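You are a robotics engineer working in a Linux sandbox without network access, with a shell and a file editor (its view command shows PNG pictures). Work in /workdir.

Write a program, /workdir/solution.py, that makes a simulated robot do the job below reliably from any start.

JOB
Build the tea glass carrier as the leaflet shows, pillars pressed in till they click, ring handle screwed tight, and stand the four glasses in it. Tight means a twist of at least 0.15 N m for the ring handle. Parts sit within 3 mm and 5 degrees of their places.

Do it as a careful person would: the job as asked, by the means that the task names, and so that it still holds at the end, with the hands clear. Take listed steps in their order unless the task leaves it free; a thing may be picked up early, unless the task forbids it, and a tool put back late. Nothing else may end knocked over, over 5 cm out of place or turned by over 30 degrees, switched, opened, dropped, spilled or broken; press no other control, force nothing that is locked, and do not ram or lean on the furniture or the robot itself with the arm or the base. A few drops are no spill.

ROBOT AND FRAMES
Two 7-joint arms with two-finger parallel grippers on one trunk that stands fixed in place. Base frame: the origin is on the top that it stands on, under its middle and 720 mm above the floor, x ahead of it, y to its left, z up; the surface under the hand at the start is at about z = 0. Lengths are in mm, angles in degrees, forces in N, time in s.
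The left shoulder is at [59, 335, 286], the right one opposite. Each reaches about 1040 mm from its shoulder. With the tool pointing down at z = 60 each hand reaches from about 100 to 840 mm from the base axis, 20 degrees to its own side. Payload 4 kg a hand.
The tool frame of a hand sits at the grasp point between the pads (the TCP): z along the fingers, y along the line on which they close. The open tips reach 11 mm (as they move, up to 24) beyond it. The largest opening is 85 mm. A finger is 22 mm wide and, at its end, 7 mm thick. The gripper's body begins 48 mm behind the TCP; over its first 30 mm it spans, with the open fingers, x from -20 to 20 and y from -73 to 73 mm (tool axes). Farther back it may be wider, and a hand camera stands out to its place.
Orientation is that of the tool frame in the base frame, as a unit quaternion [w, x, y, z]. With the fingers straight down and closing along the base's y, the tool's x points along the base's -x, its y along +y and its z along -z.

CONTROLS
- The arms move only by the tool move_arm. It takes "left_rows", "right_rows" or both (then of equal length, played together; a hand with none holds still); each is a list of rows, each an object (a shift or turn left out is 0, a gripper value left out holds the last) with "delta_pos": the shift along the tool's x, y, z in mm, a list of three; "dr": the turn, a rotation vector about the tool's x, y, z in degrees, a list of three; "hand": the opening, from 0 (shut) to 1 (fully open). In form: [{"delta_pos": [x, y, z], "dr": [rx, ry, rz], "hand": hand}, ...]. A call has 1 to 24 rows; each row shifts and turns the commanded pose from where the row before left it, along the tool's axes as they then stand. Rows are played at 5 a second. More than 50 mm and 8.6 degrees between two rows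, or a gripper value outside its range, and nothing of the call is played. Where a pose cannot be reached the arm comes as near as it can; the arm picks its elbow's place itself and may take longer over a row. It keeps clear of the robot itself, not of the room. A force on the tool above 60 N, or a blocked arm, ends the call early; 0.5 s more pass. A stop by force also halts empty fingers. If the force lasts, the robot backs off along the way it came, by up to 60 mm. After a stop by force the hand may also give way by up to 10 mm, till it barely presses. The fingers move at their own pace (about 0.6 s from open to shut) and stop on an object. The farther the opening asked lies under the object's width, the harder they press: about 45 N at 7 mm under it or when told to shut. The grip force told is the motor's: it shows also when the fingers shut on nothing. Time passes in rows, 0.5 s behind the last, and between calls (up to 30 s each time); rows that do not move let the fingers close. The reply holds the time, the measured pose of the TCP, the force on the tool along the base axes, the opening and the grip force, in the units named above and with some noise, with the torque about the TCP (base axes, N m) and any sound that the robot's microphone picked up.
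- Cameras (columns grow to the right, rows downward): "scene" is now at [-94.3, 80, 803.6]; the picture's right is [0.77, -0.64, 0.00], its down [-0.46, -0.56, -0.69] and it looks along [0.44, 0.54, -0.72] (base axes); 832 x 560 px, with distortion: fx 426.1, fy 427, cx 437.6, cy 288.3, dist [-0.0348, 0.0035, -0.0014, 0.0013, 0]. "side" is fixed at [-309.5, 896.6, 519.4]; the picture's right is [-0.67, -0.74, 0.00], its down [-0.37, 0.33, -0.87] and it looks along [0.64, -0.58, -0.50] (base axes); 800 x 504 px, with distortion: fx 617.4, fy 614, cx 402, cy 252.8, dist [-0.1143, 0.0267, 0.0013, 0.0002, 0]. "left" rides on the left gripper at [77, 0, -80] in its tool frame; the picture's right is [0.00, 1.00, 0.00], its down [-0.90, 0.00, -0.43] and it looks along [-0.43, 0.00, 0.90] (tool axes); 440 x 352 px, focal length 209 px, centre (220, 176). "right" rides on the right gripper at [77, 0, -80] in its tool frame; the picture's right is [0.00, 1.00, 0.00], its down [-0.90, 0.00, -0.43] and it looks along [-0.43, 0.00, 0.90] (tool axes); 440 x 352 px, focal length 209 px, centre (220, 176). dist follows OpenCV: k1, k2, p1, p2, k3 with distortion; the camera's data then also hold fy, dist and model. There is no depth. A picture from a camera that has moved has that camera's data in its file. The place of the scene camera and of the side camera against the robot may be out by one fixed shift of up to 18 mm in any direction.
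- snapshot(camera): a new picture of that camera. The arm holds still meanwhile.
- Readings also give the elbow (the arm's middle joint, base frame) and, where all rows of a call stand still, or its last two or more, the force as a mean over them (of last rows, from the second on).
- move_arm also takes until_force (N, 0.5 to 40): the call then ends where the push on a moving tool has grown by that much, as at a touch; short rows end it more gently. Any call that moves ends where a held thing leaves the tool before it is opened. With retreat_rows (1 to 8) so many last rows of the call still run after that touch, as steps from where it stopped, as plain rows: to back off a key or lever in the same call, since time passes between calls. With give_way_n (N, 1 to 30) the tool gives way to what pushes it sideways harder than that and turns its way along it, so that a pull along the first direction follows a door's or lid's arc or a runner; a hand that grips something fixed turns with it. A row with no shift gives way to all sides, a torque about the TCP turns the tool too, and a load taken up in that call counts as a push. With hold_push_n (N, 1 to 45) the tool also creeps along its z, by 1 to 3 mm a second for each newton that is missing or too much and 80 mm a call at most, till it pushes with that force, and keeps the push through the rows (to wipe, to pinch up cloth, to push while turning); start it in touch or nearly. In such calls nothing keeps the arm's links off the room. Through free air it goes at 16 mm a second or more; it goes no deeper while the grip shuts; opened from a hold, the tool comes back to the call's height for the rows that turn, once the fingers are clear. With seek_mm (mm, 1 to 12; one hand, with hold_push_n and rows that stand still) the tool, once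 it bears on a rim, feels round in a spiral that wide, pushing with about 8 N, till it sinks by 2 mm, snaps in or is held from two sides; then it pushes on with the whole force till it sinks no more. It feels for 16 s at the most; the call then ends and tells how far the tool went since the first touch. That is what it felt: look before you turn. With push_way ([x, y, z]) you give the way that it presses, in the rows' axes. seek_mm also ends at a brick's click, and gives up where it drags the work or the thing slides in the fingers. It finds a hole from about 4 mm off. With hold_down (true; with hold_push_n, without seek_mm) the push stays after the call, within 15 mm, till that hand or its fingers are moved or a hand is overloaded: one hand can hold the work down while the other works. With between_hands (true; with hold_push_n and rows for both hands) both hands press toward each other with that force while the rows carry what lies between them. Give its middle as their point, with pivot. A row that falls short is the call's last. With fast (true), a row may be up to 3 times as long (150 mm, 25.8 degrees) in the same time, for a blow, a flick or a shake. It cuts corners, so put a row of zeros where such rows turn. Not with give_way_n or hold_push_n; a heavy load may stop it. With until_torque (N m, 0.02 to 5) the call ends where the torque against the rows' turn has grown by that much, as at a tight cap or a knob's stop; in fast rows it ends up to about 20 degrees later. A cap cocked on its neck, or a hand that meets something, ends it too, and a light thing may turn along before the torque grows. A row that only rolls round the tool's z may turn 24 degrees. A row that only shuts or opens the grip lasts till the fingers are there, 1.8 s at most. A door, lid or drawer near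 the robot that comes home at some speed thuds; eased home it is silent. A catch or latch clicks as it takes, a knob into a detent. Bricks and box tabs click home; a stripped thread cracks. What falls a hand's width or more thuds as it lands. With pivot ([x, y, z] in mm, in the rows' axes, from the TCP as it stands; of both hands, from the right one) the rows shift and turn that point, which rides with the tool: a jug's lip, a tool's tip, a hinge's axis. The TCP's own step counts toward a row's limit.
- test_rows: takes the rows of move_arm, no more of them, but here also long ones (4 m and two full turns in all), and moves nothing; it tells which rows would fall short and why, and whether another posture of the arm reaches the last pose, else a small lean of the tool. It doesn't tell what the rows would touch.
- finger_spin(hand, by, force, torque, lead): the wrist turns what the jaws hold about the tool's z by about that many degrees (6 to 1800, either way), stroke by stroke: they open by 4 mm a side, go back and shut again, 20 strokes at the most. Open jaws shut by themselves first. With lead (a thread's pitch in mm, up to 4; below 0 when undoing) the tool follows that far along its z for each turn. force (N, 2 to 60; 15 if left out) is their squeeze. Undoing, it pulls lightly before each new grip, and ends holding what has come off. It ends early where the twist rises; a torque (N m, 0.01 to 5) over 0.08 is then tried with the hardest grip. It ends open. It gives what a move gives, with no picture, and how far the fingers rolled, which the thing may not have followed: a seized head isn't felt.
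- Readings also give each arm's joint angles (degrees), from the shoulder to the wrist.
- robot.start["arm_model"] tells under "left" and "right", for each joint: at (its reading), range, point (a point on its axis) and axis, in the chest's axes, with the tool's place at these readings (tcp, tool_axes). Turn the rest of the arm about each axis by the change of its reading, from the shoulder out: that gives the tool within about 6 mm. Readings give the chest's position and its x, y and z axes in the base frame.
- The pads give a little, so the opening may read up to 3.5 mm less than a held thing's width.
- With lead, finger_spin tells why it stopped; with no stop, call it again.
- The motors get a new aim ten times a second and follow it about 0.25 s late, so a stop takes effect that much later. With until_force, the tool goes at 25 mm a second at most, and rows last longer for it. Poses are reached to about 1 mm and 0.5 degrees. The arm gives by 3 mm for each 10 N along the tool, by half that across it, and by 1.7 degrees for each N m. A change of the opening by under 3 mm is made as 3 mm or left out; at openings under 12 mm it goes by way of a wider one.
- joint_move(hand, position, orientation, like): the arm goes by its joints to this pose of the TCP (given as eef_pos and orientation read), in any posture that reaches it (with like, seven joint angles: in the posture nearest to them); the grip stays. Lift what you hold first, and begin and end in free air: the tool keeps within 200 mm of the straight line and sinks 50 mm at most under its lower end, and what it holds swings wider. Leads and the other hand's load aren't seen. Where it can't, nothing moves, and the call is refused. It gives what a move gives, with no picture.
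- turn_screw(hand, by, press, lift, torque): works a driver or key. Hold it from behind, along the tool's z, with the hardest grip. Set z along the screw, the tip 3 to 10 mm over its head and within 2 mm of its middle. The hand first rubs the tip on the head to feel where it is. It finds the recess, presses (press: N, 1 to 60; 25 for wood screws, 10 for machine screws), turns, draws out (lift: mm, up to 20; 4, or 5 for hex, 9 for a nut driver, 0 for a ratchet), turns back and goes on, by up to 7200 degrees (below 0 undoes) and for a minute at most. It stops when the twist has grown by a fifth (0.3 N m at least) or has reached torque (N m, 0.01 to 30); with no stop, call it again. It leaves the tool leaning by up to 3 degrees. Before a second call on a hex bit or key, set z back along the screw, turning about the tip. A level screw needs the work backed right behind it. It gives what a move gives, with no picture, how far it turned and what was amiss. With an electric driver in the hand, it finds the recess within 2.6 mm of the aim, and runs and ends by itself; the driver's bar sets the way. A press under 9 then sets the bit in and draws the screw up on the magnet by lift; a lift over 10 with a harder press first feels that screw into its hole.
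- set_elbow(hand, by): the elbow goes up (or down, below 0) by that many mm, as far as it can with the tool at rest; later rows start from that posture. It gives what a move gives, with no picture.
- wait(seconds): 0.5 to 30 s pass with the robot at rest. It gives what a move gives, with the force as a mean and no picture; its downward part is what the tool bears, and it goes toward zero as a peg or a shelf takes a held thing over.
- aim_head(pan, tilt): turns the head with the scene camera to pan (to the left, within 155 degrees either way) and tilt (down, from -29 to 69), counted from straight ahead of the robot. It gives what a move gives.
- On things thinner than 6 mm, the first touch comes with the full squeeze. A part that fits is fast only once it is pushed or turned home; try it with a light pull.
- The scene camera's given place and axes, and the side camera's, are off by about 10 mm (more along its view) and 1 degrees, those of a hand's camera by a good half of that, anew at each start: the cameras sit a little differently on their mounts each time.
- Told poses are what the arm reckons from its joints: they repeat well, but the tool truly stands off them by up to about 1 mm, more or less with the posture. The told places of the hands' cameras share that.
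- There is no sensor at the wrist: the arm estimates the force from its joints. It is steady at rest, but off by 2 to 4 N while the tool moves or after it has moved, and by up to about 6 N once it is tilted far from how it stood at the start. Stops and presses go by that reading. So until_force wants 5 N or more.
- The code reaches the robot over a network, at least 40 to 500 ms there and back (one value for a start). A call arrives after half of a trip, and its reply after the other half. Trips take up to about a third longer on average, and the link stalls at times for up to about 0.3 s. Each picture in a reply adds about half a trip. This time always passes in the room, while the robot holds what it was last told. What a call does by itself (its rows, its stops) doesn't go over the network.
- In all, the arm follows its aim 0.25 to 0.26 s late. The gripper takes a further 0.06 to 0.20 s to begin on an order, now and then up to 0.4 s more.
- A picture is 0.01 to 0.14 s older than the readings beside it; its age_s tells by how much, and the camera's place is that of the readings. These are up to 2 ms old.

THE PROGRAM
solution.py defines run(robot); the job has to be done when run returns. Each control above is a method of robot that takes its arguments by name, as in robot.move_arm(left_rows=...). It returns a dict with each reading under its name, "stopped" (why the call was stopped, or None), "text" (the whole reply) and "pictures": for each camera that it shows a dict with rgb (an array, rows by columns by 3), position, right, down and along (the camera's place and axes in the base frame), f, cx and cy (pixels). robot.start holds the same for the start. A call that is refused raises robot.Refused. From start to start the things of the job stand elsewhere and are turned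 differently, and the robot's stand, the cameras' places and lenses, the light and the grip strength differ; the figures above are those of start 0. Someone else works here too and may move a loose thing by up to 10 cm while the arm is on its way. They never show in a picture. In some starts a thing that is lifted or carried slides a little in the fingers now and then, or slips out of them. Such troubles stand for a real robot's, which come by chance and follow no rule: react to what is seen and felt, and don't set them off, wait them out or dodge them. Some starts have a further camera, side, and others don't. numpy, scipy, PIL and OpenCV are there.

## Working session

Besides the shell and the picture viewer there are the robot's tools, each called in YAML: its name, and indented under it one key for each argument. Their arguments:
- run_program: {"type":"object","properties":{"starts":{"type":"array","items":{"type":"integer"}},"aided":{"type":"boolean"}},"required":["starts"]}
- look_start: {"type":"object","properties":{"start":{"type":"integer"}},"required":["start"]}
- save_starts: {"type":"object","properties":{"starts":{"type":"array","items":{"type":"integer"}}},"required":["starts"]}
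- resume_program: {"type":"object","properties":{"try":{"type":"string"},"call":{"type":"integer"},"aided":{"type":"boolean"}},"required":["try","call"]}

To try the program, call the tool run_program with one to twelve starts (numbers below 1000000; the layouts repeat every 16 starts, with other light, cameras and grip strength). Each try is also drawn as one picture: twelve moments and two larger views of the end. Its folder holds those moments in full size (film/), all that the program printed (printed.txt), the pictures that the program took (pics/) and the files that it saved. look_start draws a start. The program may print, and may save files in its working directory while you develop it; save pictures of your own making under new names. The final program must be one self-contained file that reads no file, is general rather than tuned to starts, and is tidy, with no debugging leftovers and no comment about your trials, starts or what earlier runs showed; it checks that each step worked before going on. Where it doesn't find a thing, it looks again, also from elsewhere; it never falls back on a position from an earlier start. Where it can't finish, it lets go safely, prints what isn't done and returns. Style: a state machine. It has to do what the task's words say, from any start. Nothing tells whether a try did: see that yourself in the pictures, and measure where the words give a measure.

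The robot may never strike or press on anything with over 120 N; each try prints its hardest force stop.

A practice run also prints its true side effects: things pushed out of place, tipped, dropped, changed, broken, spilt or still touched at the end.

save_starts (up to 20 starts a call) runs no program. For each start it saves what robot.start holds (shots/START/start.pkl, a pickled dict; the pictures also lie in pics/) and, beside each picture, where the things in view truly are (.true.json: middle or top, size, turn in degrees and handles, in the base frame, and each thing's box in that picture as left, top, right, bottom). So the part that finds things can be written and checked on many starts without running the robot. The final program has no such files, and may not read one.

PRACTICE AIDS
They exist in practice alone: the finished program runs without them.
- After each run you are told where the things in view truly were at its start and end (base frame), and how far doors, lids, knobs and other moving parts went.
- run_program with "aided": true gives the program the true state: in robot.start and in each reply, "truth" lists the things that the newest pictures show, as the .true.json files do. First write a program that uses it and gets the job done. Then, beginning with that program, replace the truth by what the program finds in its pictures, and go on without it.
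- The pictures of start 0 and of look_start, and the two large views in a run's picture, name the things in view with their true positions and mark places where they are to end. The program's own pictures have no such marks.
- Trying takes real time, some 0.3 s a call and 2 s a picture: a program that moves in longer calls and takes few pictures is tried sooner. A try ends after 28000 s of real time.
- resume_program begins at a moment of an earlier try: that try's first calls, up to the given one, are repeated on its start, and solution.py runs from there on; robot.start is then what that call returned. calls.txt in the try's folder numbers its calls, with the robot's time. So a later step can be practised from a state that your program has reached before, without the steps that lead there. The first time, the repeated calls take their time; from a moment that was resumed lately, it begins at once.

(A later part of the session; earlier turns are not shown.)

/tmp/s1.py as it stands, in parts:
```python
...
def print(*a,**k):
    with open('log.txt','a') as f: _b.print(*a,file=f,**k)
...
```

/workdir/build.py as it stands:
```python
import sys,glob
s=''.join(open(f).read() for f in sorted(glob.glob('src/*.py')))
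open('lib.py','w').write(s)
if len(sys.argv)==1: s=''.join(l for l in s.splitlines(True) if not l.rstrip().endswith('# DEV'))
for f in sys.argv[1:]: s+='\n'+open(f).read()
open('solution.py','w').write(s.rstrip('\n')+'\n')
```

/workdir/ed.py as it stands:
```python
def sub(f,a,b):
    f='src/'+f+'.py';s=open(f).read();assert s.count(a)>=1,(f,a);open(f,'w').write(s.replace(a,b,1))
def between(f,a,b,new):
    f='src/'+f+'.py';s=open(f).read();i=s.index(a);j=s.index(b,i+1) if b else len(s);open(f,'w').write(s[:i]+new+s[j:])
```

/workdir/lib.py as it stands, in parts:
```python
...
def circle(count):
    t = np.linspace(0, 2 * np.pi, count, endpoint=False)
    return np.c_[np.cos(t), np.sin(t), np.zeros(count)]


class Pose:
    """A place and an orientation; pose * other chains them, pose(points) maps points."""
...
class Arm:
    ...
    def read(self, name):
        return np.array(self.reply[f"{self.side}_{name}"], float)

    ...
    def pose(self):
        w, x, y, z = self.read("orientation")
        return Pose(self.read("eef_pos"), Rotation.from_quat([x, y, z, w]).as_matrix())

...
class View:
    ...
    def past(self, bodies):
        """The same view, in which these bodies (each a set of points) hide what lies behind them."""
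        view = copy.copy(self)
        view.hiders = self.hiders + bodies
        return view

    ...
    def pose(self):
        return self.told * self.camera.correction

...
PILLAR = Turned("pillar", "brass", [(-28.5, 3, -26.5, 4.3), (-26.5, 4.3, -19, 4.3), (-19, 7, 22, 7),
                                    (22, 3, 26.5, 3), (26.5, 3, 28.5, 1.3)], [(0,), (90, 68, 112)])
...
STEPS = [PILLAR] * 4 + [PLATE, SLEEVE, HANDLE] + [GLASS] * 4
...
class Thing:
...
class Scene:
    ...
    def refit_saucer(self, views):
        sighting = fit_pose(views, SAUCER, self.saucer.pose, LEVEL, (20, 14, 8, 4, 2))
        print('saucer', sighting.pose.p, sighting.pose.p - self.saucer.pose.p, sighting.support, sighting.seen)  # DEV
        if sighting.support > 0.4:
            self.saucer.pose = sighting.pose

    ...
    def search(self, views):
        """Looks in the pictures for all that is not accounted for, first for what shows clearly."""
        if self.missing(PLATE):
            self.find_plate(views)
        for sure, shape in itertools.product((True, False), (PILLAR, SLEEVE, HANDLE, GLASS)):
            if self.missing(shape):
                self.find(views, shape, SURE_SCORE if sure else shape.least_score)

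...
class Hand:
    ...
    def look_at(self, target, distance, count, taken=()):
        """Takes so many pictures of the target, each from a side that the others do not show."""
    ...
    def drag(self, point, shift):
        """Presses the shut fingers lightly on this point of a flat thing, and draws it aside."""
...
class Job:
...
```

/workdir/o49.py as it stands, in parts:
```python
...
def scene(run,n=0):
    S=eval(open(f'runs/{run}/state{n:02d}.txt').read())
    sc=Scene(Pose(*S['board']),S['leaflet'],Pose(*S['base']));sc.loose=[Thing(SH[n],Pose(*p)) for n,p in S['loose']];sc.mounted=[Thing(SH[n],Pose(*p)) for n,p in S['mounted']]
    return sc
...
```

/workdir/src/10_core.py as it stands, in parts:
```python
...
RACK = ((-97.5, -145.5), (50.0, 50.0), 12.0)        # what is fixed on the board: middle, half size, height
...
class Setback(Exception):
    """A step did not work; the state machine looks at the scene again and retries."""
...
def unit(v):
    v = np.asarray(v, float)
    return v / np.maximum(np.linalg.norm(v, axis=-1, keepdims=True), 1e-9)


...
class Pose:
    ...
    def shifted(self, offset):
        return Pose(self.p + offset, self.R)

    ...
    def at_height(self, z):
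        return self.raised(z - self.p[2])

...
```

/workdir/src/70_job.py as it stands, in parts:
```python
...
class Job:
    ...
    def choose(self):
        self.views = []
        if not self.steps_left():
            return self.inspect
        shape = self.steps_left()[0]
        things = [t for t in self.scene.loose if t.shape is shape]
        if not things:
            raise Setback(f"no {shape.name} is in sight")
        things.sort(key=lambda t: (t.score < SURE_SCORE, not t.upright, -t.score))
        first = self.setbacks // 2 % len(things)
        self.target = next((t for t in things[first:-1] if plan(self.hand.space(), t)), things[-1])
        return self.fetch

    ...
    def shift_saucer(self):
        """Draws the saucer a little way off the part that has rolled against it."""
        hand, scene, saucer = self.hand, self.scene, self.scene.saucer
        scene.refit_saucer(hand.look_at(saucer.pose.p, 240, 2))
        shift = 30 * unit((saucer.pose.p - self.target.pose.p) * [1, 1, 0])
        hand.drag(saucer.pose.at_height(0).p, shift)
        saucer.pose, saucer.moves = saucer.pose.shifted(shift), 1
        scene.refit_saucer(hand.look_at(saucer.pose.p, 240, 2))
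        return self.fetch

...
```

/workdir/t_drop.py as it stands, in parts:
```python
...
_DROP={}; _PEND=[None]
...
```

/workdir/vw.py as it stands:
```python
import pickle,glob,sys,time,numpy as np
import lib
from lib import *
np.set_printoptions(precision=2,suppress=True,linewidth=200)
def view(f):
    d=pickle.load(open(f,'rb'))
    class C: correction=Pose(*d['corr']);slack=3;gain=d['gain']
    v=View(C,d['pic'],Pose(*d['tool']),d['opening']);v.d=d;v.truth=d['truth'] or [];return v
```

```bash
cd /workdir && cut -c1-200 $(ls -d runs/*start7008 | tail -1)/log.txt | tail -80
```

```text
seated? pillar 5 [ 1.08 -1.62  1.78] tilt 1.4 score 0.00
== survey 639.6
seated? pillar 5 [ 1.08 -1.62  1.78] tilt 1.4 score 0.00
plate [249.05 424.8   26.39] 0.4 0.98 [249.05 424.8   25.  ]
   plate [249.05 424.8   25.  ] 0 1.0
   sleeve [504.11 251.38  34.01] 0 0.72
   ring handle [397.12 287.38  18.43] 104 0.59
   glass [385.33 579.54  51.5 ] 0 0.7
   glass [309.26 605.35  51.51] 0 0.65
   glass [551.34 560.69  43.46] 44 0.52
   glass [106.85 594.61  24.28] 84 0.49
   pillar [274.6  163.4    6.05] 95 0.23
== choose 718.0
== fetch 718.0
refit pillar [273.43 163.65   5.95] d [-1.17  0.26 -0.11] tilt 96.6 sup 0.30 n 209 score 0.22
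      v27 true-est [ 1.6  0.3 -2.5] tilt 90/96.6
== shift_saucer 744.7
saucer [274.06  94.41  18.05] [ 0.07 -0.57  0.01] 0.9791666666666666 96
lower [-0.16  0.09  5.2 ] [-1.1  0.   0.4] stopped in row 11 (left hand): the force on the tool changed by as much as was asked; the commanded pose now lies on the row's line, as far along as the tool
drag [273.9  94.5  29.7] [-1.1  0.   0.4]
dragged [275.3  63.1  29.5] [-1.5  1.4  7.6]
saucer [276.37  67.04  18.06] [2.04 2.63 0.  ] 0.9270833333333334 96
== fetch 767.9
refit pillar [271.23 167.71   8.81] d [-2.2   4.06 -0.66] tilt 89.5 sup 0.69 n 188 score 0.29
      v34 true-est [ 0.8  1.3 -1.8] tilt 90/89.5
MOUNT cost 100.0
LAY cost 5.805297059002414
plan LAY Grasp(station=array([0., 0., 0.]), width=14, depth=8, yaw=180, lean=-20, bank=-7, play=18)
refit pillar [271.03 167.84   8.25] d [-0.2   0.13 -0.56] tilt 87.5 sup 0.66 n 239 score 0.54
      v35 true-est [ 1.   1.2 -1.2] tilt 90/87.5
refit pillar [271.01 167.94   8.  ] d [-0.02  0.1  -0.24] tilt 86.5 sup 0.65 n 292 score 0.53
      v36 true-est [ 1.   1.1 -1.1] tilt 90/86.5
gripped 13.6 25.7 [-1.6 -1.3 -1. ] [-0.51  1.    0.5 ]
== put_down 792.3
Setback: the move was stopped (stopped in row 4 (left hand): the held thing left the tool; the commanded pose is now the measured one).
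== recover 793.7
== survey 798.9
board [341.36 424.48   8.99] -0.15897563459286243 0.85
base [428.41 424.52  29.06] -0.46 sup 1.00 n 122
elbow 116 686.8 [1.04 0.5  0.31] [ 63.7 -18.5 116.4 128.9 -28.3  44.8  74.8]
base [429.33 424.86  29.08] -0.42 sup 0.98 n 488
seated? pillar 5 [ 0.92 -1.75  1.97] tilt 1.5 score 0.00
UNWIND [169.9 -40.8 123.6  83.3  38.1  94.1 100.3]
UNWOUND [ 0.2 -0.2 17.7 88.1  0.1 92.1  1.1] [361.6 424.  408.7]
plate [249.11 424.72  26.37] 0.3 0.97 [249.11 424.72  25.  ]
   plate [249.11 424.72  25.  ] 0 1.0
   sleeve [504.01 251.33  34.01] 0 0.71
   ring handle [396.99 287.28  18.63] 104 0.6
   glass [385.24 579.32  51.5 ] 0 0.7
   glass [308.86 605.68  51.5 ] 0 0.6
   glass [551.41 560.46  43.21] 44 0.52
   glass [107.13 594.35  24.01] 84 0.5
   pillar [275.84 183.73   7.46] 91 0.34
== choose 916.2
== fetch 916.2
refit pillar [276.15 183.93   7.14] d [ 0.31  0.2  -0.32] tilt 91.5 sup 0.68 n 178 score 0.44
      v57 true-est [ 0.8  1.1 -0.6] tilt 90/91.5
MOUNT cost 3.3241125913721947
plan MOUNT Grasp(station=array([ 0.,  0., 10.]), width=14, depth=8, yaw=180, lean=-40, bank=0, play=26)
refit pillar [276.09 184.23   8.99] d [-0.07  0.3   1.43] tilt 89.2 sup 0.55 n 229 score 0.54
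      v58 true-est [ 0.9  0.8 -2. ] tilt 90/89.2
refit pillar [275.96 184.24   9.04] d [-0.12  0.01  0.05] tilt 89.4 sup 0.52 n 254 score 0.17
      v59 true-est [ 1.   0.8 -2. ] tilt 90/89.4
gripped 14.1 25.7 [-1.5 -0.7 -0.8] [0.64 0.81 0.16]
== mount 963.1
elbow 70 627.0 [0.09 0.4  0.38] [ 68.9  35.4  32.7 130.5  41.6  38.8 -90.3]
held pillar [ 0.22 -0.02 27.65] firm 0.08 slid 0.67 swung 0.18 moved 0.28 14.1
      v60 true-est [-0.7 -1.3 -0.8] tilt 1/0.2 moved 3.3
base [428.83 425.77  29.07] -0.37 sup 0.99 n 93
held pillar [ 0.17 -0.04 27.64] firm 0.68 slid 0.66 swung 0.52 moved 0.40 14.1
      v61 true-est [ 0.1 -0.7 -1.3] tilt 1/0.3 moved 0.1
base [428.77 426.    29.08] -0.39 sup 1.00 n 192
lower [0.15 0.46 2.17] [-0.5 -1.   1.5] stopped in row 4 (left hand): the force on the tool changed by as much as was asked; the commanded pose now lies on the row's line, as far along as the tool got
press [423.2 341.9  66.3] [ 0.9 -2.9 18.6] None [': snap']
== check 989.8
base [428.83 425.38  29.08] -0.52 sup 0.97 n 223
seated? pillar 2 [-0.13  0.04 -0.3 ] tilt 0.5 score 0.69
== choose 995.6
== finish 995.6
Not done: 1 x plate, 1 x sleeve, 1 x ring handle, 4 x glass.
```

```bash
cd /workdir; cat > o51.py <<'E'
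from vw import *
import lib,builtins
lib.print=lambda *a,**k:None
r='runs/046_start7008';S=eval(open(r+'/'+sorted(f.split('/')[-1] for f in glob.glob(r+'/state03*'))[0]).read())
F=sorted(glob.glob(r+'/view*.pkl'));V=[view(f) for f in F[7:25]]
SH={s.name:s for s in STEPS}
orig=Scene.past_lookalikes
for hide in (0,1):
  for n in (15,18):
    sc=Scene(Pose(*S['board']),S['leaflet'],Pose(*S['base']));sc.mounted=[Thing(SH[n],Pose(*p)) for n,p in S['mounted']]
    sc.loose=[Thing(SH[n],Pose(*p)) for n,p in S['loose'] if n!='pillar']
    VV=[v.past([sc.saucer.pose(67*circle(32))]) for v in V[:n]] if hide else V[:n]
    t=time.time();sc.search(VV);builtins.print(hide,n,time.time()-t,[(t.pose.p,round(t.pose.tilt),round(t.score,3)) for t in sc.loose if t.shape is PILLAR])
builtins.print([t for v in V for t in v.truth if t['name']=='brass pillar' and t['centre'][2]<20][:1])
E
python3 o51.py
```

```text
0 15 14.63049578666687 [(array([275.35, 165.09,   5.88]), 86, 0.276)]
0 18 14.82268738746643 [(array([274.6 , 163.4 ,   6.05]), 95, 0.229)]
1 15 13.762094020843506 [(array([293.22, 176.41,  28.5 ]), 0, 0.234)]
1 18 15.788076400756836 [(array([275.32, 163.91,  12.58]), 73, 0.354)]
[{'name': 'brass pillar', 'centre': [275.0, 164.0, 7.0], 'size': [14.0, 14.0, 57.0], 'yaw': 126.0, 'tilt': 90, 'foot_top_z': [-3.0, 17.0]}]
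```

```bash
cd /workdir && python3 - <<'E'
from ed import sub
sub('70_job','''        if not things:
            raise Setback(f"no {shape.name} is in sight")
''','''        if not things:
            if shape is PILLAR and self.setbacks > 1 and not self.scene.saucer.moves:
                self.target = None
                return self.shift_saucer
            raise Setback(f"no {shape.name} is in sight")
''')
sub('70_job','''        """Draws the saucer a little way off the part that has rolled against it."""
''','''        """Draws the saucer a little way off the part that has rolled against it, or that its rim may hide."""
''')
sub('70_job','''        shift = 30 * unit((saucer.pose.p - self.target.pose.p) * [1, 1, 0])
''','''        part = self.target.pose.p if self.target else scene.board([*RACK[0], 0])
        shift = 30 * unit((saucer.pose.p - part) * [1, 1, 0])
''')
sub('70_job','''        scene.refit_saucer(hand.look_at(saucer.pose.p, 240, 2))
        return self.fetch
''','''        scene.refit_saucer(hand.look_at(saucer.pose.p, 240, 2))
        return self.fetch if self.target else self.survey
''')
E
grep -n -A16 "def shift_saucer" src/70_job.py; cat t_drop.py | tail -12; grep -a -c DROPPED runs/*/log.txt | grep -v ":0"
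```

```text
182:    def shift_saucer(self):
183-        """Draws the saucer a little way off the part that has rolled against it, or that its rim may hide."""
184-        hand, scene, saucer = self.hand, self.scene, self.scene.saucer
185-        scene.refit_saucer(hand.look_at(saucer.pose.p, 240, 2))
186-        part = self.target.pose.p if self.target else scene.board([*RACK[0], 0])
187-        shift = 30 * unit((saucer.pose.p - part) * [1, 1, 0])
188-        hand.drag(saucer.pose.at_height(0).p, shift)
189-        saucer.pose, saucer.moves = saucer.pose.shifted(shift), 1
190-        scene.refit_saucer(hand.look_at(saucer.pose.p, 240, 2))
191-        return self.fetch if self.target else self.survey
192-
193-    def goal(self):
194-        hand = self.hand
195-        return Errand(hand.space(), self.target, self.kind).reachable_goal(hand.held.pose, hand.grasp.opening)
196-
197-    def put_down(self):
198-        """Puts the held part down on a free spot, or else back where it was."""
Arm.play=_pl4
_ch2=Job.choose
def _ch3(self):
    if len(self.scene.mounted)>=_STOP: return self.finish
    return _ch2(self)
_ch3.__name__='choose';Job.choose=_ch3
_STOP=6
def run(robot):
    rng=np.random.default_rng(int(np.asarray(robot.start['pictures']['left']['rgb']).sum())%100000)
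    r=lambda:int(rng.integers(2,10))
    _DROP.update({'pillar':[0]*int(rng.integers(0,4))+[r()],'plate':[r()],'sleeve':[r()]});print(_DROP)
    Job(robot).run()
runs/023_start80/log.txt:2
runs/023_start81/log.txt:2
runs/023_start82/log.txt:2
runs/023_start83/log.txt:1
runs/023_start84/log.txt:1
runs/023_start85/log.txt:3
runs/023_start86/log.txt:1
runs/023_start87/log.txt:3
runs/024_start80/log.txt:3
runs/024_start81/log.txt:3
runs/024_start82/log.txt:3
runs/024_start83/log.txt:1
runs/024_start84/log.txt:1
runs/024_start85/log.txt:1
runs/024_start86/log.txt:3
runs/024_start87/log.txt:3
runs/025_start107/log.txt:2
runs/025_start88/log.txt:2
runs/025_start89/log.txt:2
runs/025_start90/log.txt:2
runs/025_start93/log.txt:2
runs/025_start94/log.txt:2
runs/025_start95/log.txt:2
```

```bash
cd /workdir && python3 - <<'E'
from ed import sub
sub('70_job','''        hand.drag(saucer.pose.at_height(0).p, shift)
        saucer.pose, saucer.moves = saucer.pose.shifted(shift), 1
''','''        saucer.moves += 1
        hand.drag(saucer.pose.at_height(0).p, shift)
        saucer.pose = saucer.pose.shifted(shift)
''')
import glob,re,collections
C=collections.Counter()
for r in sorted(glob.glob('runs/*/log.txt')):
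    L=open(r,errors='replace').read().splitlines();part=None;state=None;n=0;out=[]
    for l in L:
        if l.startswith('refit '): part=l.split('[')[0][6:].strip()
        if l.startswith('gripped'): n+=1
        if l.startswith('=='): state=l.split()[1]
        if 'left the tool' in l and l.startswith('Setback'):
            out.append((part,state,n,re.search(r'row (\d+)',l).group(1)));C[part]+=1
    if out: print(r[5:-8],out)
print(C)
E
```

```text
017_start49 [('ring handle', 'fetch', 10, '4')]
017_start63 [('pillar', 'mount', 3, '5'), ('glass', 'mount', 13, '4')]
018_start64 [('ring handle', 'put_down', 7, '3'), ('ring handle', 'mount', 11, '5'), ('ring handle', 'fetch', 14, '4')]
018_start72 [('ring handle', 'mount', 9, '5')]
023_start81 [('pillar', 'mount', 2, '6')]
025_start88 [('pillar', 'mount', 4, '3')]
025_start92 [('pillar', 'recover', 4, '5')]
025_start93 [('glass', 'mount', 12, '5'), ('glass', 'mount', 15, '5')]
025_start94 [('ring handle', 'put_down', 7, '3')]
028_start220 [('ring handle', 'put_down', 8, '3')]
028_start222 [('pillar', 'mount', 4, '3')]
029_start209 [('pillar', 'mount', 1, '4')]
029_start237 [('glass', 'mount', 11, '4')]
029_start238 [('pillar', 'mount', 4, '3'), ('ring handle', 'put_down', 9, '13')]
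041_start5034 [('glass', 'mount', 12, '5')]
041_start5040 [('pillar', 'mount', 1, '4'), ('ring handle', 'mount', 9, '5')]
043_start6006 [('pillar', 'mount', 3, '4')]
043_start6007 [('pillar', 'mount', 4, '4')]
043_start6008 [('plate', 'mount', 5, '1')]
043_start6012 [('pillar', 'mount', 3, '5'), ('ring handle', 'put_down', 9, '5'), ('ring handle', 'mount', 12, '4')]
046_start7008 [('pillar', 'put_down', 1, '4')]
Counter({'pillar': 12, 'ring handle': 11, 'glass': 5, 'plate': 1})
```

```bash
cd /workdir && python3 - <<'E'
s=open('t_drop.py').read()
s=s[:s.index('_STOP=6')]+'''_STOP=7
def run(robot):
    rng=np.random.default_rng(int(np.asarray(robot.start['pictures']['left']['rgb']).sum())%100000)
    r=lambda:int(rng.integers(1,6))
    _DROP.update({'pillar':[r(),r(),r(),0,r()],'ring handle':[0]*int(rng.integers(0,2))+[r(),0,r()]});print(_DROP)
    Job(robot).run()
'''
open('t_drop3.py','w').write(s)
E
head -22 t_drop3.py | tail -8; rm -rf src_v10; cp -r src src_v10; python3 build.py devlib.py t_drop3.py
```

```text
        k=_PEND[0]
        if k<len(rows):
            _PEND[0]=None;w=self.opening
            rows=rows[:k+3];rows[k]=dict(rows[k],hand=min(1,(w+10)/85))
            _pl3(self,rows);print('DROPPED',_LAST['hand'].held.shape.name,self.pose.p)
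            _pl3(self,[{'hand':max(0,(w-12)/85)}]);self.aim=self.pose
            raise Setback('dropped on purpose')
        _PEND[0]-=len(rows)
```

run_program:
  starts: [8000,8001,8003,8004,8006,8008,8009,8011,8013,8014]
  aided: true

```text
start 8000: the program ran to its end; ended at 1482 s after 897 calls; force stops 0; side effects: none; picture: runs/047_start8000/film.png
truly, at the start (base frame, mm): teal hole plate middle [249.0, 425.0, 22.0], turned -90.0 degrees; red sleeve middle [504.0, 252.0, 34.0], turned 98.0 degrees; tea glass middle [107.0, 595.0, 23.0], turned 92.0 degrees; tea glass middle [309.0, 605.0, 52.0], turned 90.0 degrees; tea glass middle [384.0, 580.0, 52.0], turned -90.0 degrees; tea glass middle [551.0, 562.0, 44.0], turned -165.0 degrees; brass pillar middle [217.0, 307.0, 41.0], turned -90.0 degrees; brass pillar middle [217.0, 252.0, 41.0], turned -90.0 degrees; brass pillar middle [272.0, 307.0, 41.0], turned -90.0 degrees; brass pillar middle [272.0, 252.0, 41.0], turned -90.0 degrees; ring handle middle [397.0, 287.0, 18.0], turned -47.0 degrees; mug middle [383.0, 775.0, 124.0], turned -128.0 degrees; milk jug middle [480.0, 0.0, 50.0], turned 60.0 degrees; mug middle [314.0, 782.0, 124.0], turned -114.0 degrees; tea cup middle [473.0, 781.0, 116.0], turned -97.0 degrees; sugar bowl lid middle [550.0, 125.0, 76.0], turned -90.0 degrees
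truly, at the end (base frame, mm): teal hole plate middle [429.0, 425.0, 74.0], turned -90.0 degrees; red sleeve middle [430.0, 426.0, 102.0], turned 129.0 degrees; tea glass middle [107.0, 595.0, 23.0], turned 92.0 degrees; tea glass middle [310.0, 605.0, 52.0], turned 90.0 degrees; tea glass middle [385.0, 580.0, 52.0], turned -90.0 degrees; tea glass middle [551.0, 562.0, 44.0], turned -165.0 degrees; brass pillar middle [430.0, 361.0, 49.0], turned -104.0 degrees; brass pillar middle [494.0, 425.0, 49.0], turned -12.0 degrees; brass pillar middle [366.0, 425.0, 49.0], turned 6.0 degrees; brass pillar middle [430.0, 489.0, 49.0], turned -119.0 degrees; ring handle middle [430.0, 425.0, 157.0], turned 108.0 degrees; carrier base middle [430.0, 425.0, 73.0], turned -90.0 degrees; mug middle [383.0, 775.0, 124.0], turned -128.0 degrees; glass carrier leaflet middle [665.0, 425.0, 133.0], turned -90.0 degrees; pale parts board middle [343.0, 425.0, 11.0], turned -90.0 degrees; tea cup middle [473.0, 781.0, 116.0], turned -97.0 degrees

start 8001: the program ran to its end; ended at 1373 s after 1032 calls; force stops 0; side effects: none; picture: runs/047_start8001/film.png
truly, at the start (base frame, mm): teal hole plate middle [249.0, 225.0, 22.0], turned -90.0 degrees; red sleeve middle [538.0, 137.0, 25.0], turned -114.0 degrees; tea glass middle [185.0, 398.0, 52.0], turned -70.0 degrees; tea glass middle [299.0, 380.0, 52.0], turned -90.0 degrees; tea glass middle [384.0, 380.0, 52.0], turned -90.0 degrees; tea glass middle [469.0, 380.0, 52.0], turned -90.0 degrees; brass pillar middle [217.0, 107.0, 41.0], turned -90.0 degrees; brass pillar middle [217.0, 52.0, 41.0], turned -90.0 degrees; brass pillar middle [272.0, 107.0, 41.0], turned -90.0 degrees;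 brass pillar middle [272.0, 52.0, 41.0], turned -90.0 degrees; ring handle middle [514.0, 49.0, 13.0], turned -149.0 degrees; mug middle [383.0, 575.0, 124.0], turned -128.0 degrees; tea cup middle [473.0, 581.0, 116.0], turned -97.0 degrees; tea cup middle [547.0, 573.0, 116.0], turned -92.0 degrees; mug middle [314.0, 582.0, 124.0], turned -114.0 degrees; serving tray middle [450.0, 650.0, 100.0], turned -90.0 degrees
truly, at the end (base frame, mm): teal hole plate middle [433.0, 221.0, 74.0], turned -86.0 degrees; red sleeve middle [433.0, 221.0, 102.0], turned -109.0 degrees; tea glass middle [188.0, 397.0, 52.0], turned -70.0 degrees; tea glass middle [302.0, 379.0, 52.0], turned -90.0 degrees; tea glass middle [387.0, 378.0, 52.0], turned -90.0 degrees; tea glass middle [472.0, 378.0, 52.0], turned -90.0 degrees; brass pillar middle [369.0, 217.0, 49.0], turned -56.0 degrees; brass pillar middle [428.0, 286.0, 49.0], turned 89.0 degrees; brass pillar middle [438.0, 158.0, 49.0], turned -169.0 degrees; brass pillar middle [497.0, 227.0, 49.0], turned -41.0 degrees; ring handle middle [433.0, 222.0, 157.0], turned -124.0 degrees; carrier base middle [433.0, 222.0, 73.0], turned -86.0 degrees; pale parts board middle [344.0, 223.0, 11.0], turned -90.0 degrees; glass carrier leaflet middle [665.0, 225.0, 133.0], turned -90.0 degrees; tea bag middle [382.0, -325.0, 4.0], turned 24.0 degrees; saucer middle [275.0, -270.0, 9.0], turned -90.0 degrees

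start 8003: the program ran to its end; ended at 1444 s after 1076 calls; force stops 0; side effects: none; picture: runs/047_start8003/film.png
truly, at the start (base frame, mm): teal hole plate middle [249.0, 175.0, 22.0], turned -90.0 degrees; red sleeve middle [537.0, 20.0, 11.0], turned -89.0 degrees; tea glass middle [206.0, 338.0, 52.0], turned -95.0 degrees; tea glass middle [299.0, 330.0, 52.0], turned -90.0 degrees; tea glass middle [429.0, 292.0, 52.0], turned -175.0 degrees; tea glass middle [546.0, 319.0, 43.0], turned 79.0 degrees; brass pillar middle [217.0, 57.0, 41.0], turned -90.0 degrees; brass pillar middle [217.0, 2.0, 41.0], turned -90.0 degrees; brass pillar middle [272.0, 57.0, 41.0], turned -90.0 degrees; brass pillar middle [272.0, 2.0, 41.0], turned -90.0 degrees; ring handle middle [411.0, 0.0, 18.0], turned 146.0 degrees; mug middle [383.0, 525.0, 124.0], turned -128.0 degrees; tea cup middle [473.0, 531.0, 116.0], turned -97.0 degrees; mug middle [314.0, 532.0, 124.0], turned -114.0 degrees; tea cup middle [547.0, 523.0, 116.0], turned -92.0 degrees; serving tray middle [450.0, 600.0, 100.0], turned -90.0 degrees
truly, at the end (base frame, mm): teal hole plate middle [428.0, 174.0, 74.0], turned -89.0 degrees; red sleeve middle [428.0, 174.0, 102.0], turned 43.0 degrees; tea glass middle [207.0, 338.0, 52.0], turned -95.0 degrees; tea glass middle [300.0, 330.0, 52.0], turned -90.0 degrees; tea glass middle [430.0, 291.0, 52.0], turned -175.0 degrees; tea glass middle [546.0, 319.0, 43.0], turned 79.0 degrees; brass pillar middle [428.0, 238.0, 49.0], turned -44.0 degrees; brass pillar middle [429.0, 110.0, 49.0], turned -45.0 degrees; brass pillar middle [365.0, 173.0, 49.0], turned -103.0 degrees; brass pillar middle [493.0, 174.0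, 49.0], turned -75.0 degrees; ring handle middle [429.0, 174.0, 157.0], turned -131.0 degrees; carrier base middle [429.0, 174.0, 73.0], turned -89.0 degrees; pale parts board middle [343.0, 174.0, 11.0], turned -90.0 degrees; milk jug middle [480.0, -250.0, 50.0], turned 60.0 degrees; saucer middle [275.0, -320.0, 9.0], turned -90.0 degrees; tea bag middle [382.0, -375.0, 4.0], turned 24.0 degrees

start 8004: the program ran to its end; ended at 1608 s after 1177 calls; force stops 0; side effects: none; picture: runs/047_start8004/film.png
truly, at the start (base frame, mm): teal hole plate middle [249.0, 225.0, 22.0], turned -90.0 degrees; red sleeve middle [373.0, 64.0, 34.0], turned -109.0 degrees; tea glass middle [193.0, 396.0, 52.0], turned 175.0 degrees; tea glass middle [299.0, 380.0, 52.0], turned -90.0 degrees; tea glass middle [401.0, 363.0, 52.0], turned 48.0 degrees; tea glass middle [549.0, 370.0, 43.0], turned -139.0 degrees; brass pillar middle [217.0, 107.0, 41.0], turned -90.0 degrees; brass pillar middle [217.0, 52.0, 41.0], turned -90.0 degrees; brass pillar middle [272.0, 107.0, 41.0], turned -90.0 degrees; brass pillar middle [272.0, 52.0, 41.0], turned -90.0 degrees; ring handle middle [490.0, 56.0, 18.0], turned -35.0 degrees; tea cup middle [473.0, 581.0, 116.0], turned -97.0 degrees; mug middle [383.0, 575.0, 124.0], turned -128.0 degrees; tea cup middle [547.0, 573.0, 116.0], turned -92.0 degrees; serving tray middle [450.0, 650.0, 100.0], turned -90.0 degrees; peanut packet middle [550.0, 710.0, 128.0], turned -91.0 degrees
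truly, at the end (base frame, mm): teal hole plate middle [434.0, 223.0, 74.0], turned -91.0 degrees; red sleeve middle [434.0, 223.0, 102.0], turned -78.0 degrees; tea glass middle [195.0, 395.0, 52.0], turned 175.0 degrees; tea glass middle [301.0, 379.0, 52.0], turned -90.0 degrees; tea glass middle [403.0, 362.0, 52.0], turned 48.0 degrees; tea glass middle [549.0, 370.0, 43.0], turned -139.0 degrees; brass pillar middle [370.0, 224.0, 49.0], turned -31.0 degrees; brass pillar middle [498.0, 223.0, 49.0], turned -34.0 degrees; brass pillar middle [434.0, 288.0, 49.0], turned 33.0 degrees; brass pillar middle [433.0, 160.0, 49.0], turned -68.0 degrees; ring handle middle [434.0, 224.0, 157.0], turned -127.0 degrees; carrier base middle [434.0, 224.0, 73.0], turned -90.0 degrees; pale parts board middle [344.0, 224.0, 11.0], turned -90.0 degrees; tea bag middle [382.0, -325.0, 4.0], turned 24.0 degrees; saucer middle [275.0, -270.0, 9.0], turned -90.0 degrees; milk jug middle [480.0, -200.0, 50.0], turned 60.0 degrees

start 8006: the program ran to its end; ended at 2111 s after 1378 calls; force stops 0; side effects: none; picture: runs/047_start8006/film.png
truly, at the start (base frame, mm): teal hole plate middle [249.0, 275.0, 22.0], turned -90.0 degrees; red sleeve middle [534.0, 137.0, 25.0], turned -40.0 degrees; tea glass middle [206.0, 453.0, 52.0], turned 76.0 degrees; tea glass middle [299.0, 430.0, 52.0], turned -90.0 degrees; tea glass middle [384.0, 430.0, 52.0], turned -90.0 degrees; tea glass middle [458.0, 424.0, 52.0], turned -108.0 degrees; brass pillar middle [217.0, 157.0, 41.0], turned -90.0 degrees; brass pillar middle [217.0, 102.0, 41.0], turned -90.0 degrees; brass pillar middle [272.0, 157.0, 41.0], turned -90.0 degrees; brass pillar middle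 [272.0, 102.0, 41.0], turned -90.0 degrees; ring handle middle [395.0, 81.0, 18.0], turned -28.0 degrees; mug middle [383.0, 625.0, 124.0], turned -128.0 degrees; tea cup middle [473.0, 631.0, 116.0], turned -97.0 degrees; tea cup middle [547.0, 623.0, 116.0], turned -92.0 degrees; mug middle [314.0, 632.0, 124.0], turned -114.0 degrees; serving tray middle [450.0, 700.0, 100.0], turned -90.0 degrees
truly, at the end (base frame, mm): teal hole plate middle [428.0, 274.0, 74.0], turned -90.0 degrees; red sleeve middle [428.0, 274.0, 102.0], turned -25.0 degrees; tea glass middle [207.0, 453.0, 52.0], turned 76.0 degrees; tea glass middle [300.0, 430.0, 52.0], turned -90.0 degrees; tea glass middle [385.0, 429.0, 52.0], turned -90.0 degrees; tea glass middle [459.0, 423.0, 52.0], turned -108.0 degrees; brass pillar middle [493.0, 274.0, 49.0], turned -60.0 degrees; brass pillar middle [429.0, 210.0, 49.0], turned 116.0 degrees; brass pillar middle [365.0, 274.0, 49.0], turned 26.0 degrees; brass pillar middle [429.0, 338.0, 49.0], turned -60.0 degrees; ring handle middle [429.0, 274.0, 157.0], turned -118.0 degrees; carrier base middle [429.0, 274.0, 73.0], turned -90.0 degrees; glass carrier leaflet middle [665.0, 275.0, 133.0], turned -90.0 degrees; pale parts board middle [343.0, 275.0, 11.0], turned -90.0 degrees; tea bag middle [382.0, -275.0, 4.0], turned 24.0 degrees; sugar bowl lid middle [550.0, -25.0, 76.0], turned -90.0 degrees

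start 8008: the program ran to its end; ended at 1615 s after 1139 calls; force stops 0; side effects: none; picture: runs/047_start8008/film.png
truly, at the start (base frame, mm): teal hole plate middle [249.0, 225.0, 22.0], turned -90.0 degrees; red sleeve middle [472.0, 67.0, 34.0], turned -93.0 degrees; tea glass middle [210.0, 406.0, 52.0], turned -8.0 degrees; tea glass middle [291.0, 364.0, 52.0], turned -104.0 degrees; tea glass middle [382.0, 395.0, 52.0], turned -141.0 degrees; tea glass middle [499.0, 361.0, 52.0], turned -157.0 degrees; brass pillar middle [217.0, 107.0, 41.0], turned -90.0 degrees; brass pillar middle [217.0, 52.0, 41.0], turned -90.0 degrees; brass pillar middle [272.0, 107.0, 41.0], turned -90.0 degrees; brass pillar middle [272.0, 52.0, 41.0], turned -90.0 degrees; ring handle middle [421.0, 104.0, 18.0], turned 96.0 degrees; mug middle [383.0, 575.0, 124.0], turned -128.0 degrees; mug middle [314.0, 582.0, 124.0], turned -114.0 degrees; tea cup middle [473.0, 581.0, 116.0], turned -97.0 degrees; tea cup middle [547.0, 573.0, 116.0], turned -92.0 degrees; serving tray middle [450.0, 650.0, 100.0], turned -90.0 degrees
truly, at the end (base frame, mm): teal hole plate middle [427.0, 226.0, 74.0], turned -89.0 degrees; red sleeve middle [427.0, 226.0, 102.0], turned -79.0 degrees; tea glass middle [211.0, 406.0, 52.0], turned -8.0 degrees; tea glass middle [292.0, 364.0, 52.0], turned -104.0 degrees; tea glass middle [383.0, 395.0, 52.0], turned -141.0 degrees; tea glass middle [500.0, 361.0, 52.0], turned -157.0 degrees; brass pillar middle [364.0, 224.0, 49.0], turned -136.0 degrees; brass pillar middle [492.0, 226.0, 49.0], turned -40.0 degrees; brass pillar middle [429.0, 161.0, 49.0], turned 133.0 degrees; brass pillar middle [427.0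, 289.0, 49.0], turned 31.0 degrees; ring handle middle [428.0, 225.0, 157.0], turned -117.0 degrees; carrier base middle [428.0, 225.0, 73.0], turned -89.0 degrees; pale parts board middle [343.0, 225.0, 11.0], turned -90.0 degrees; mug middle [383.0, 575.0, 124.0], turned -128.0 degrees; mug middle [314.0, 582.0, 124.0], turned -114.0 degrees; tea bag middle [382.0, -325.0, 4.0], turned 24.0 degrees

start 8009: the program ran to its end; ended at 3504 s after 1817 calls; force stops 0; side effects: none; picture: runs/047_start8009/film.png
truly, at the start (base frame, mm): teal hole plate middle [249.0, 225.0, 22.0], turned -90.0 degrees; red sleeve middle [458.0, 107.0, 34.0], turned -41.0 degrees; tea glass middle [189.0, 365.0, 52.0], turned -70.0 degrees; tea glass middle [290.0, 358.0, 52.0], turned -179.0 degrees; tea glass middle [384.0, 380.0, 52.0], turned -90.0 degrees; tea glass middle [508.0, 390.0, 52.0], turned -79.0 degrees; brass pillar middle [217.0, 107.0, 41.0], turned -90.0 degrees; brass pillar middle [217.0, 52.0, 41.0], turned -90.0 degrees; brass pillar middle [272.0, 107.0, 41.0], turned -90.0 degrees; brass pillar middle [272.0, 52.0, 41.0], turned -90.0 degrees; ring handle middle [511.0, 7.0, 10.0], turned -45.0 degrees; mug middle [383.0, 575.0, 124.0], turned -128.0 degrees; mug middle [314.0, 582.0, 124.0], turned -114.0 degrees; tea cup middle [473.0, 581.0, 116.0], turned -97.0 degrees; tea cup middle [547.0, 573.0, 116.0], turned -92.0 degrees; serving tray middle [450.0, 650.0, 100.0], turned -90.0 degrees
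truly, at the end (base frame, mm): teal hole plate middle [249.0, 226.0, 22.0], turned -90.0 degrees; red sleeve middle [458.0, 107.0, 34.0], turned -41.0 degrees; tea glass middle [189.0, 365.0, 52.0], turned -70.0 degrees; tea glass middle [290.0, 358.0, 52.0], turned -179.0 degrees; tea glass middle [384.0, 380.0, 52.0], turned -90.0 degrees; tea glass middle [508.0, 390.0, 52.0], turned -79.0 degrees; brass pillar middle [263.0, 143.0, 16.0], turned -86.0 degrees; brass pillar middle [493.0, 225.0, 49.0], turned -131.0 degrees; brass pillar middle [429.0, 289.0, 49.0], turned -150.0 degrees; brass pillar middle [365.0, 225.0, 49.0], turned -90.0 degrees; ring handle middle [511.0, 7.0, 10.0], turned -45.0 degrees; pale parts board middle [342.0, 225.0, 11.0], turned -90.0 degrees; carrier base middle [429.0, 225.0, 73.0], turned -90.0 degrees; tea bag middle [382.0, -325.0, 4.0], turned 24.0 degrees; saucer middle [275.0, -270.0, 9.0], turned -90.0 degrees; milk jug middle [480.0, -200.0, 50.0], turned 60.0 degrees

start 8011: the program ran to its end; ended at 1897 s after 1229 calls; force stops 0; side effects: none; picture: runs/047_start8011/film.png
truly, at the start (base frame, mm): teal hole plate middle [199.0, 175.0, 22.0], turned -90.0 degrees; red sleeve middle [371.0, 57.0, 34.0], turned -5.0 degrees; tea glass middle [164.0, 330.0, 52.0], turned -90.0 degrees; tea glass middle [249.0, 330.0, 52.0], turned -90.0 degrees; tea glass middle [341.0, 356.0, 52.0], turned 85.0 degrees; tea glass middle [500.0, 345.0, 43.0], turned -17.0 degrees; brass pillar middle [167.0, 57.0, 41.0], turned -90.0 degrees; brass pillar middle [167.0, 2.0, 41.0], turned -90.0 degrees; brass pillar middle [222.0, 57.0, 41.0], turned -90.0 degrees; brass pillar middle [222.0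, 2.0, 41.0], turned -90.0 degrees; ring handle middle [454.0, -10.0, 18.0], turned 34.0 degrees; mug middle [333.0, 525.0, 124.0], turned -128.0 degrees; tea cup middle [423.0, 531.0, 116.0], turned -97.0 degrees; mug middle [264.0, 532.0, 124.0], turned -114.0 degrees; tea cup middle [497.0, 523.0, 116.0], turned -92.0 degrees; serving tray middle [400.0, 600.0, 100.0], turned -90.0 degrees
truly, at the end (base frame, mm): teal hole plate middle [382.0, 175.0, 74.0], turned -89.0 degrees; red sleeve middle [382.0, 175.0, 102.0], turned 10.0 degrees; tea glass middle [166.0, 329.0, 52.0], turned -90.0 degrees; tea glass middle [251.0, 329.0, 52.0], turned -90.0 degrees; tea glass middle [343.0, 355.0, 52.0], turned 85.0 degrees; tea glass middle [500.0, 345.0, 43.0], turned -17.0 degrees; brass pillar middle [382.0, 111.0, 49.0], turned -160.0 degrees; brass pillar middle [445.0, 176.0, 49.0], turned 161.0 degrees; brass pillar middle [380.0, 239.0, 49.0], turned 106.0 degrees; brass pillar middle [317.0, 174.0, 49.0], turned -101.0 degrees; ring handle middle [381.0, 175.0, 157.0], turned -147.0 degrees; carrier base middle [381.0, 175.0, 73.0], turned -89.0 degrees; pale parts board middle [294.0, 174.0, 11.0], turned -90.0 degrees; milk jug middle [430.0, -250.0, 50.0], turned 60.0 degrees; tea bag middle [332.0, -375.0, 4.0], turned 24.0 degrees; saucer middle [225.0, -320.0, 9.0], turned -90.0 degrees

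start 8013: the program ran to its end; ended at 1412 s after 1062 calls; force stops 0; side effects: none; picture: runs/047_start8013/film.png
truly, at the start (base frame, mm): teal hole plate middle [199.0, 175.0, 22.0], turned -90.0 degrees; red sleeve middle [456.0, -23.0, 34.0], turned -153.0 degrees; tea glass middle [164.0, 330.0, 52.0], turned -90.0 degrees; tea glass middle [249.0, 330.0, 52.0], turned -90.0 degrees; tea glass middle [334.0, 302.0, 52.0], turned -172.0 degrees; tea glass middle [433.0, 322.0, 52.0], turned 47.0 degrees; brass pillar middle [167.0, 57.0, 41.0], turned -90.0 degrees; brass pillar middle [167.0, 2.0, 41.0], turned -90.0 degrees; brass pillar middle [222.0, 57.0, 41.0], turned -90.0 degrees; brass pillar middle [222.0, 2.0, 41.0], turned -90.0 degrees; ring handle middle [400.0, -20.0, 18.0], turned -85.0 degrees; peanut packet middle [500.0, 660.0, 128.0], turned -91.0 degrees; mixture packet middle [433.0, 670.0, 108.0], turned 178.0 degrees; tea cup middle [423.0, 531.0, 116.0], turned -97.0 degrees; mug middle [333.0, 525.0, 124.0], turned -128.0 degrees; zip bag middle [496.0, 661.0, 112.0]
truly, at the end (base frame, mm): teal hole plate middle [384.0, 174.0, 74.0], turned -89.0 degrees; red sleeve middle [384.0, 175.0, 102.0], turned -136.0 degrees; tea glass middle [166.0, 329.0, 52.0], turned -90.0 degrees; tea glass middle [251.0, 329.0, 52.0], turned -90.0 degrees; tea glass middle [365.0, 350.0, 52.0], turned -172.0 degrees; tea glass middle [435.0, 321.0, 52.0], turned 47.0 degrees; brass pillar middle [383.0, 238.0, 49.0], turned -74.0 degrees; brass pillar middle [319.0, 173.0, 49.0], turned -96.0 degrees; brass pillar middle [384.0, 110.0, 49.0], turned 168.0 degrees; brass pillar middle [447.0, 175.0, 49.0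], turned -77.0 degrees; ring handle middle [383.0, 174.0, 157.0], turned -132.0 degrees; carrier base middle [383.0, 174.0, 73.0], turned -89.0 degrees; pale parts board middle [294.0, 174.0, 11.0], turned -90.0 degrees; milk jug middle [430.0, -250.0, 50.0], turned 60.0 degrees; tea bag middle [332.0, -375.0, 4.0], turned 24.0 degrees; saucer middle [225.0, -320.0, 9.0], turned -90.0 degrees

start 8014: the program ran to its end; ended at 1881 s after 1334 calls; force stops 0; side effects: none; picture: runs/047_start8014/film.png
truly, at the start (base frame, mm): teal hole plate middle [249.0, 225.0, 22.0], turned -90.0 degrees; red sleeve middle [481.0, 23.0, 34.0], turned 160.0 degrees; tea glass middle [208.0, 344.0, 52.0], turned 3.0 degrees; tea glass middle [299.0, 380.0, 52.0], turned -90.0 degrees; tea glass middle [392.0, 359.0, 52.0], turned -61.0 degrees; tea glass middle [548.0, 378.0, 43.0], turned -100.0 degrees; brass pillar middle [217.0, 107.0, 41.0], turned -90.0 degrees; brass pillar middle [217.0, 52.0, 41.0], turned -90.0 degrees; brass pillar middle [272.0, 107.0, 41.0], turned -90.0 degrees; brass pillar middle [272.0, 52.0, 41.0], turned -90.0 degrees; ring handle middle [526.0, 59.0, 13.0], turned -76.0 degrees; mug middle [383.0, 575.0, 124.0], turned -128.0 degrees; tea cup middle [473.0, 581.0, 116.0], turned -97.0 degrees; tea cup middle [547.0, 573.0, 116.0], turned -92.0 degrees; mug middle [314.0, 582.0, 124.0], turned -114.0 degrees; serving tray middle [450.0, 650.0, 100.0], turned -90.0 degrees
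truly, at the end (base frame, mm): teal hole plate middle [430.0, 219.0, 74.0], turned -90.0 degrees; red sleeve middle [430.0, 219.0, 102.0], turned 173.0 degrees; tea glass middle [210.0, 343.0, 52.0], turned 3.0 degrees; tea glass middle [301.0, 379.0, 52.0], turned -90.0 degrees; tea glass middle [394.0, 358.0, 52.0], turned -61.0 degrees; tea glass middle [548.0, 378.0, 42.0], turned -100.0 degrees; brass pillar middle [429.0, 283.0, 49.0], turned -57.0 degrees; brass pillar middle [494.0, 220.0, 49.0], turned -23.0 degrees; brass pillar middle [431.0, 156.0, 49.0], turned -10.0 degrees; brass pillar middle [366.0, 219.0, 49.0], turned -59.0 degrees; ring handle middle [430.0, 220.0, 157.0], turned -138.0 degrees; carrier base middle [430.0, 220.0, 73.0], turned -89.0 degrees; pale parts board middle [344.0, 224.0, 11.0], turned -90.0 degrees; tea bag middle [382.0, -325.0, 4.0], turned 24.0 degrees; saucer middle [275.0, -270.0, 9.0], turned -90.0 degrees; milk jug middle [480.0, -200.0, 50.0], turned 60.0 degrees
```

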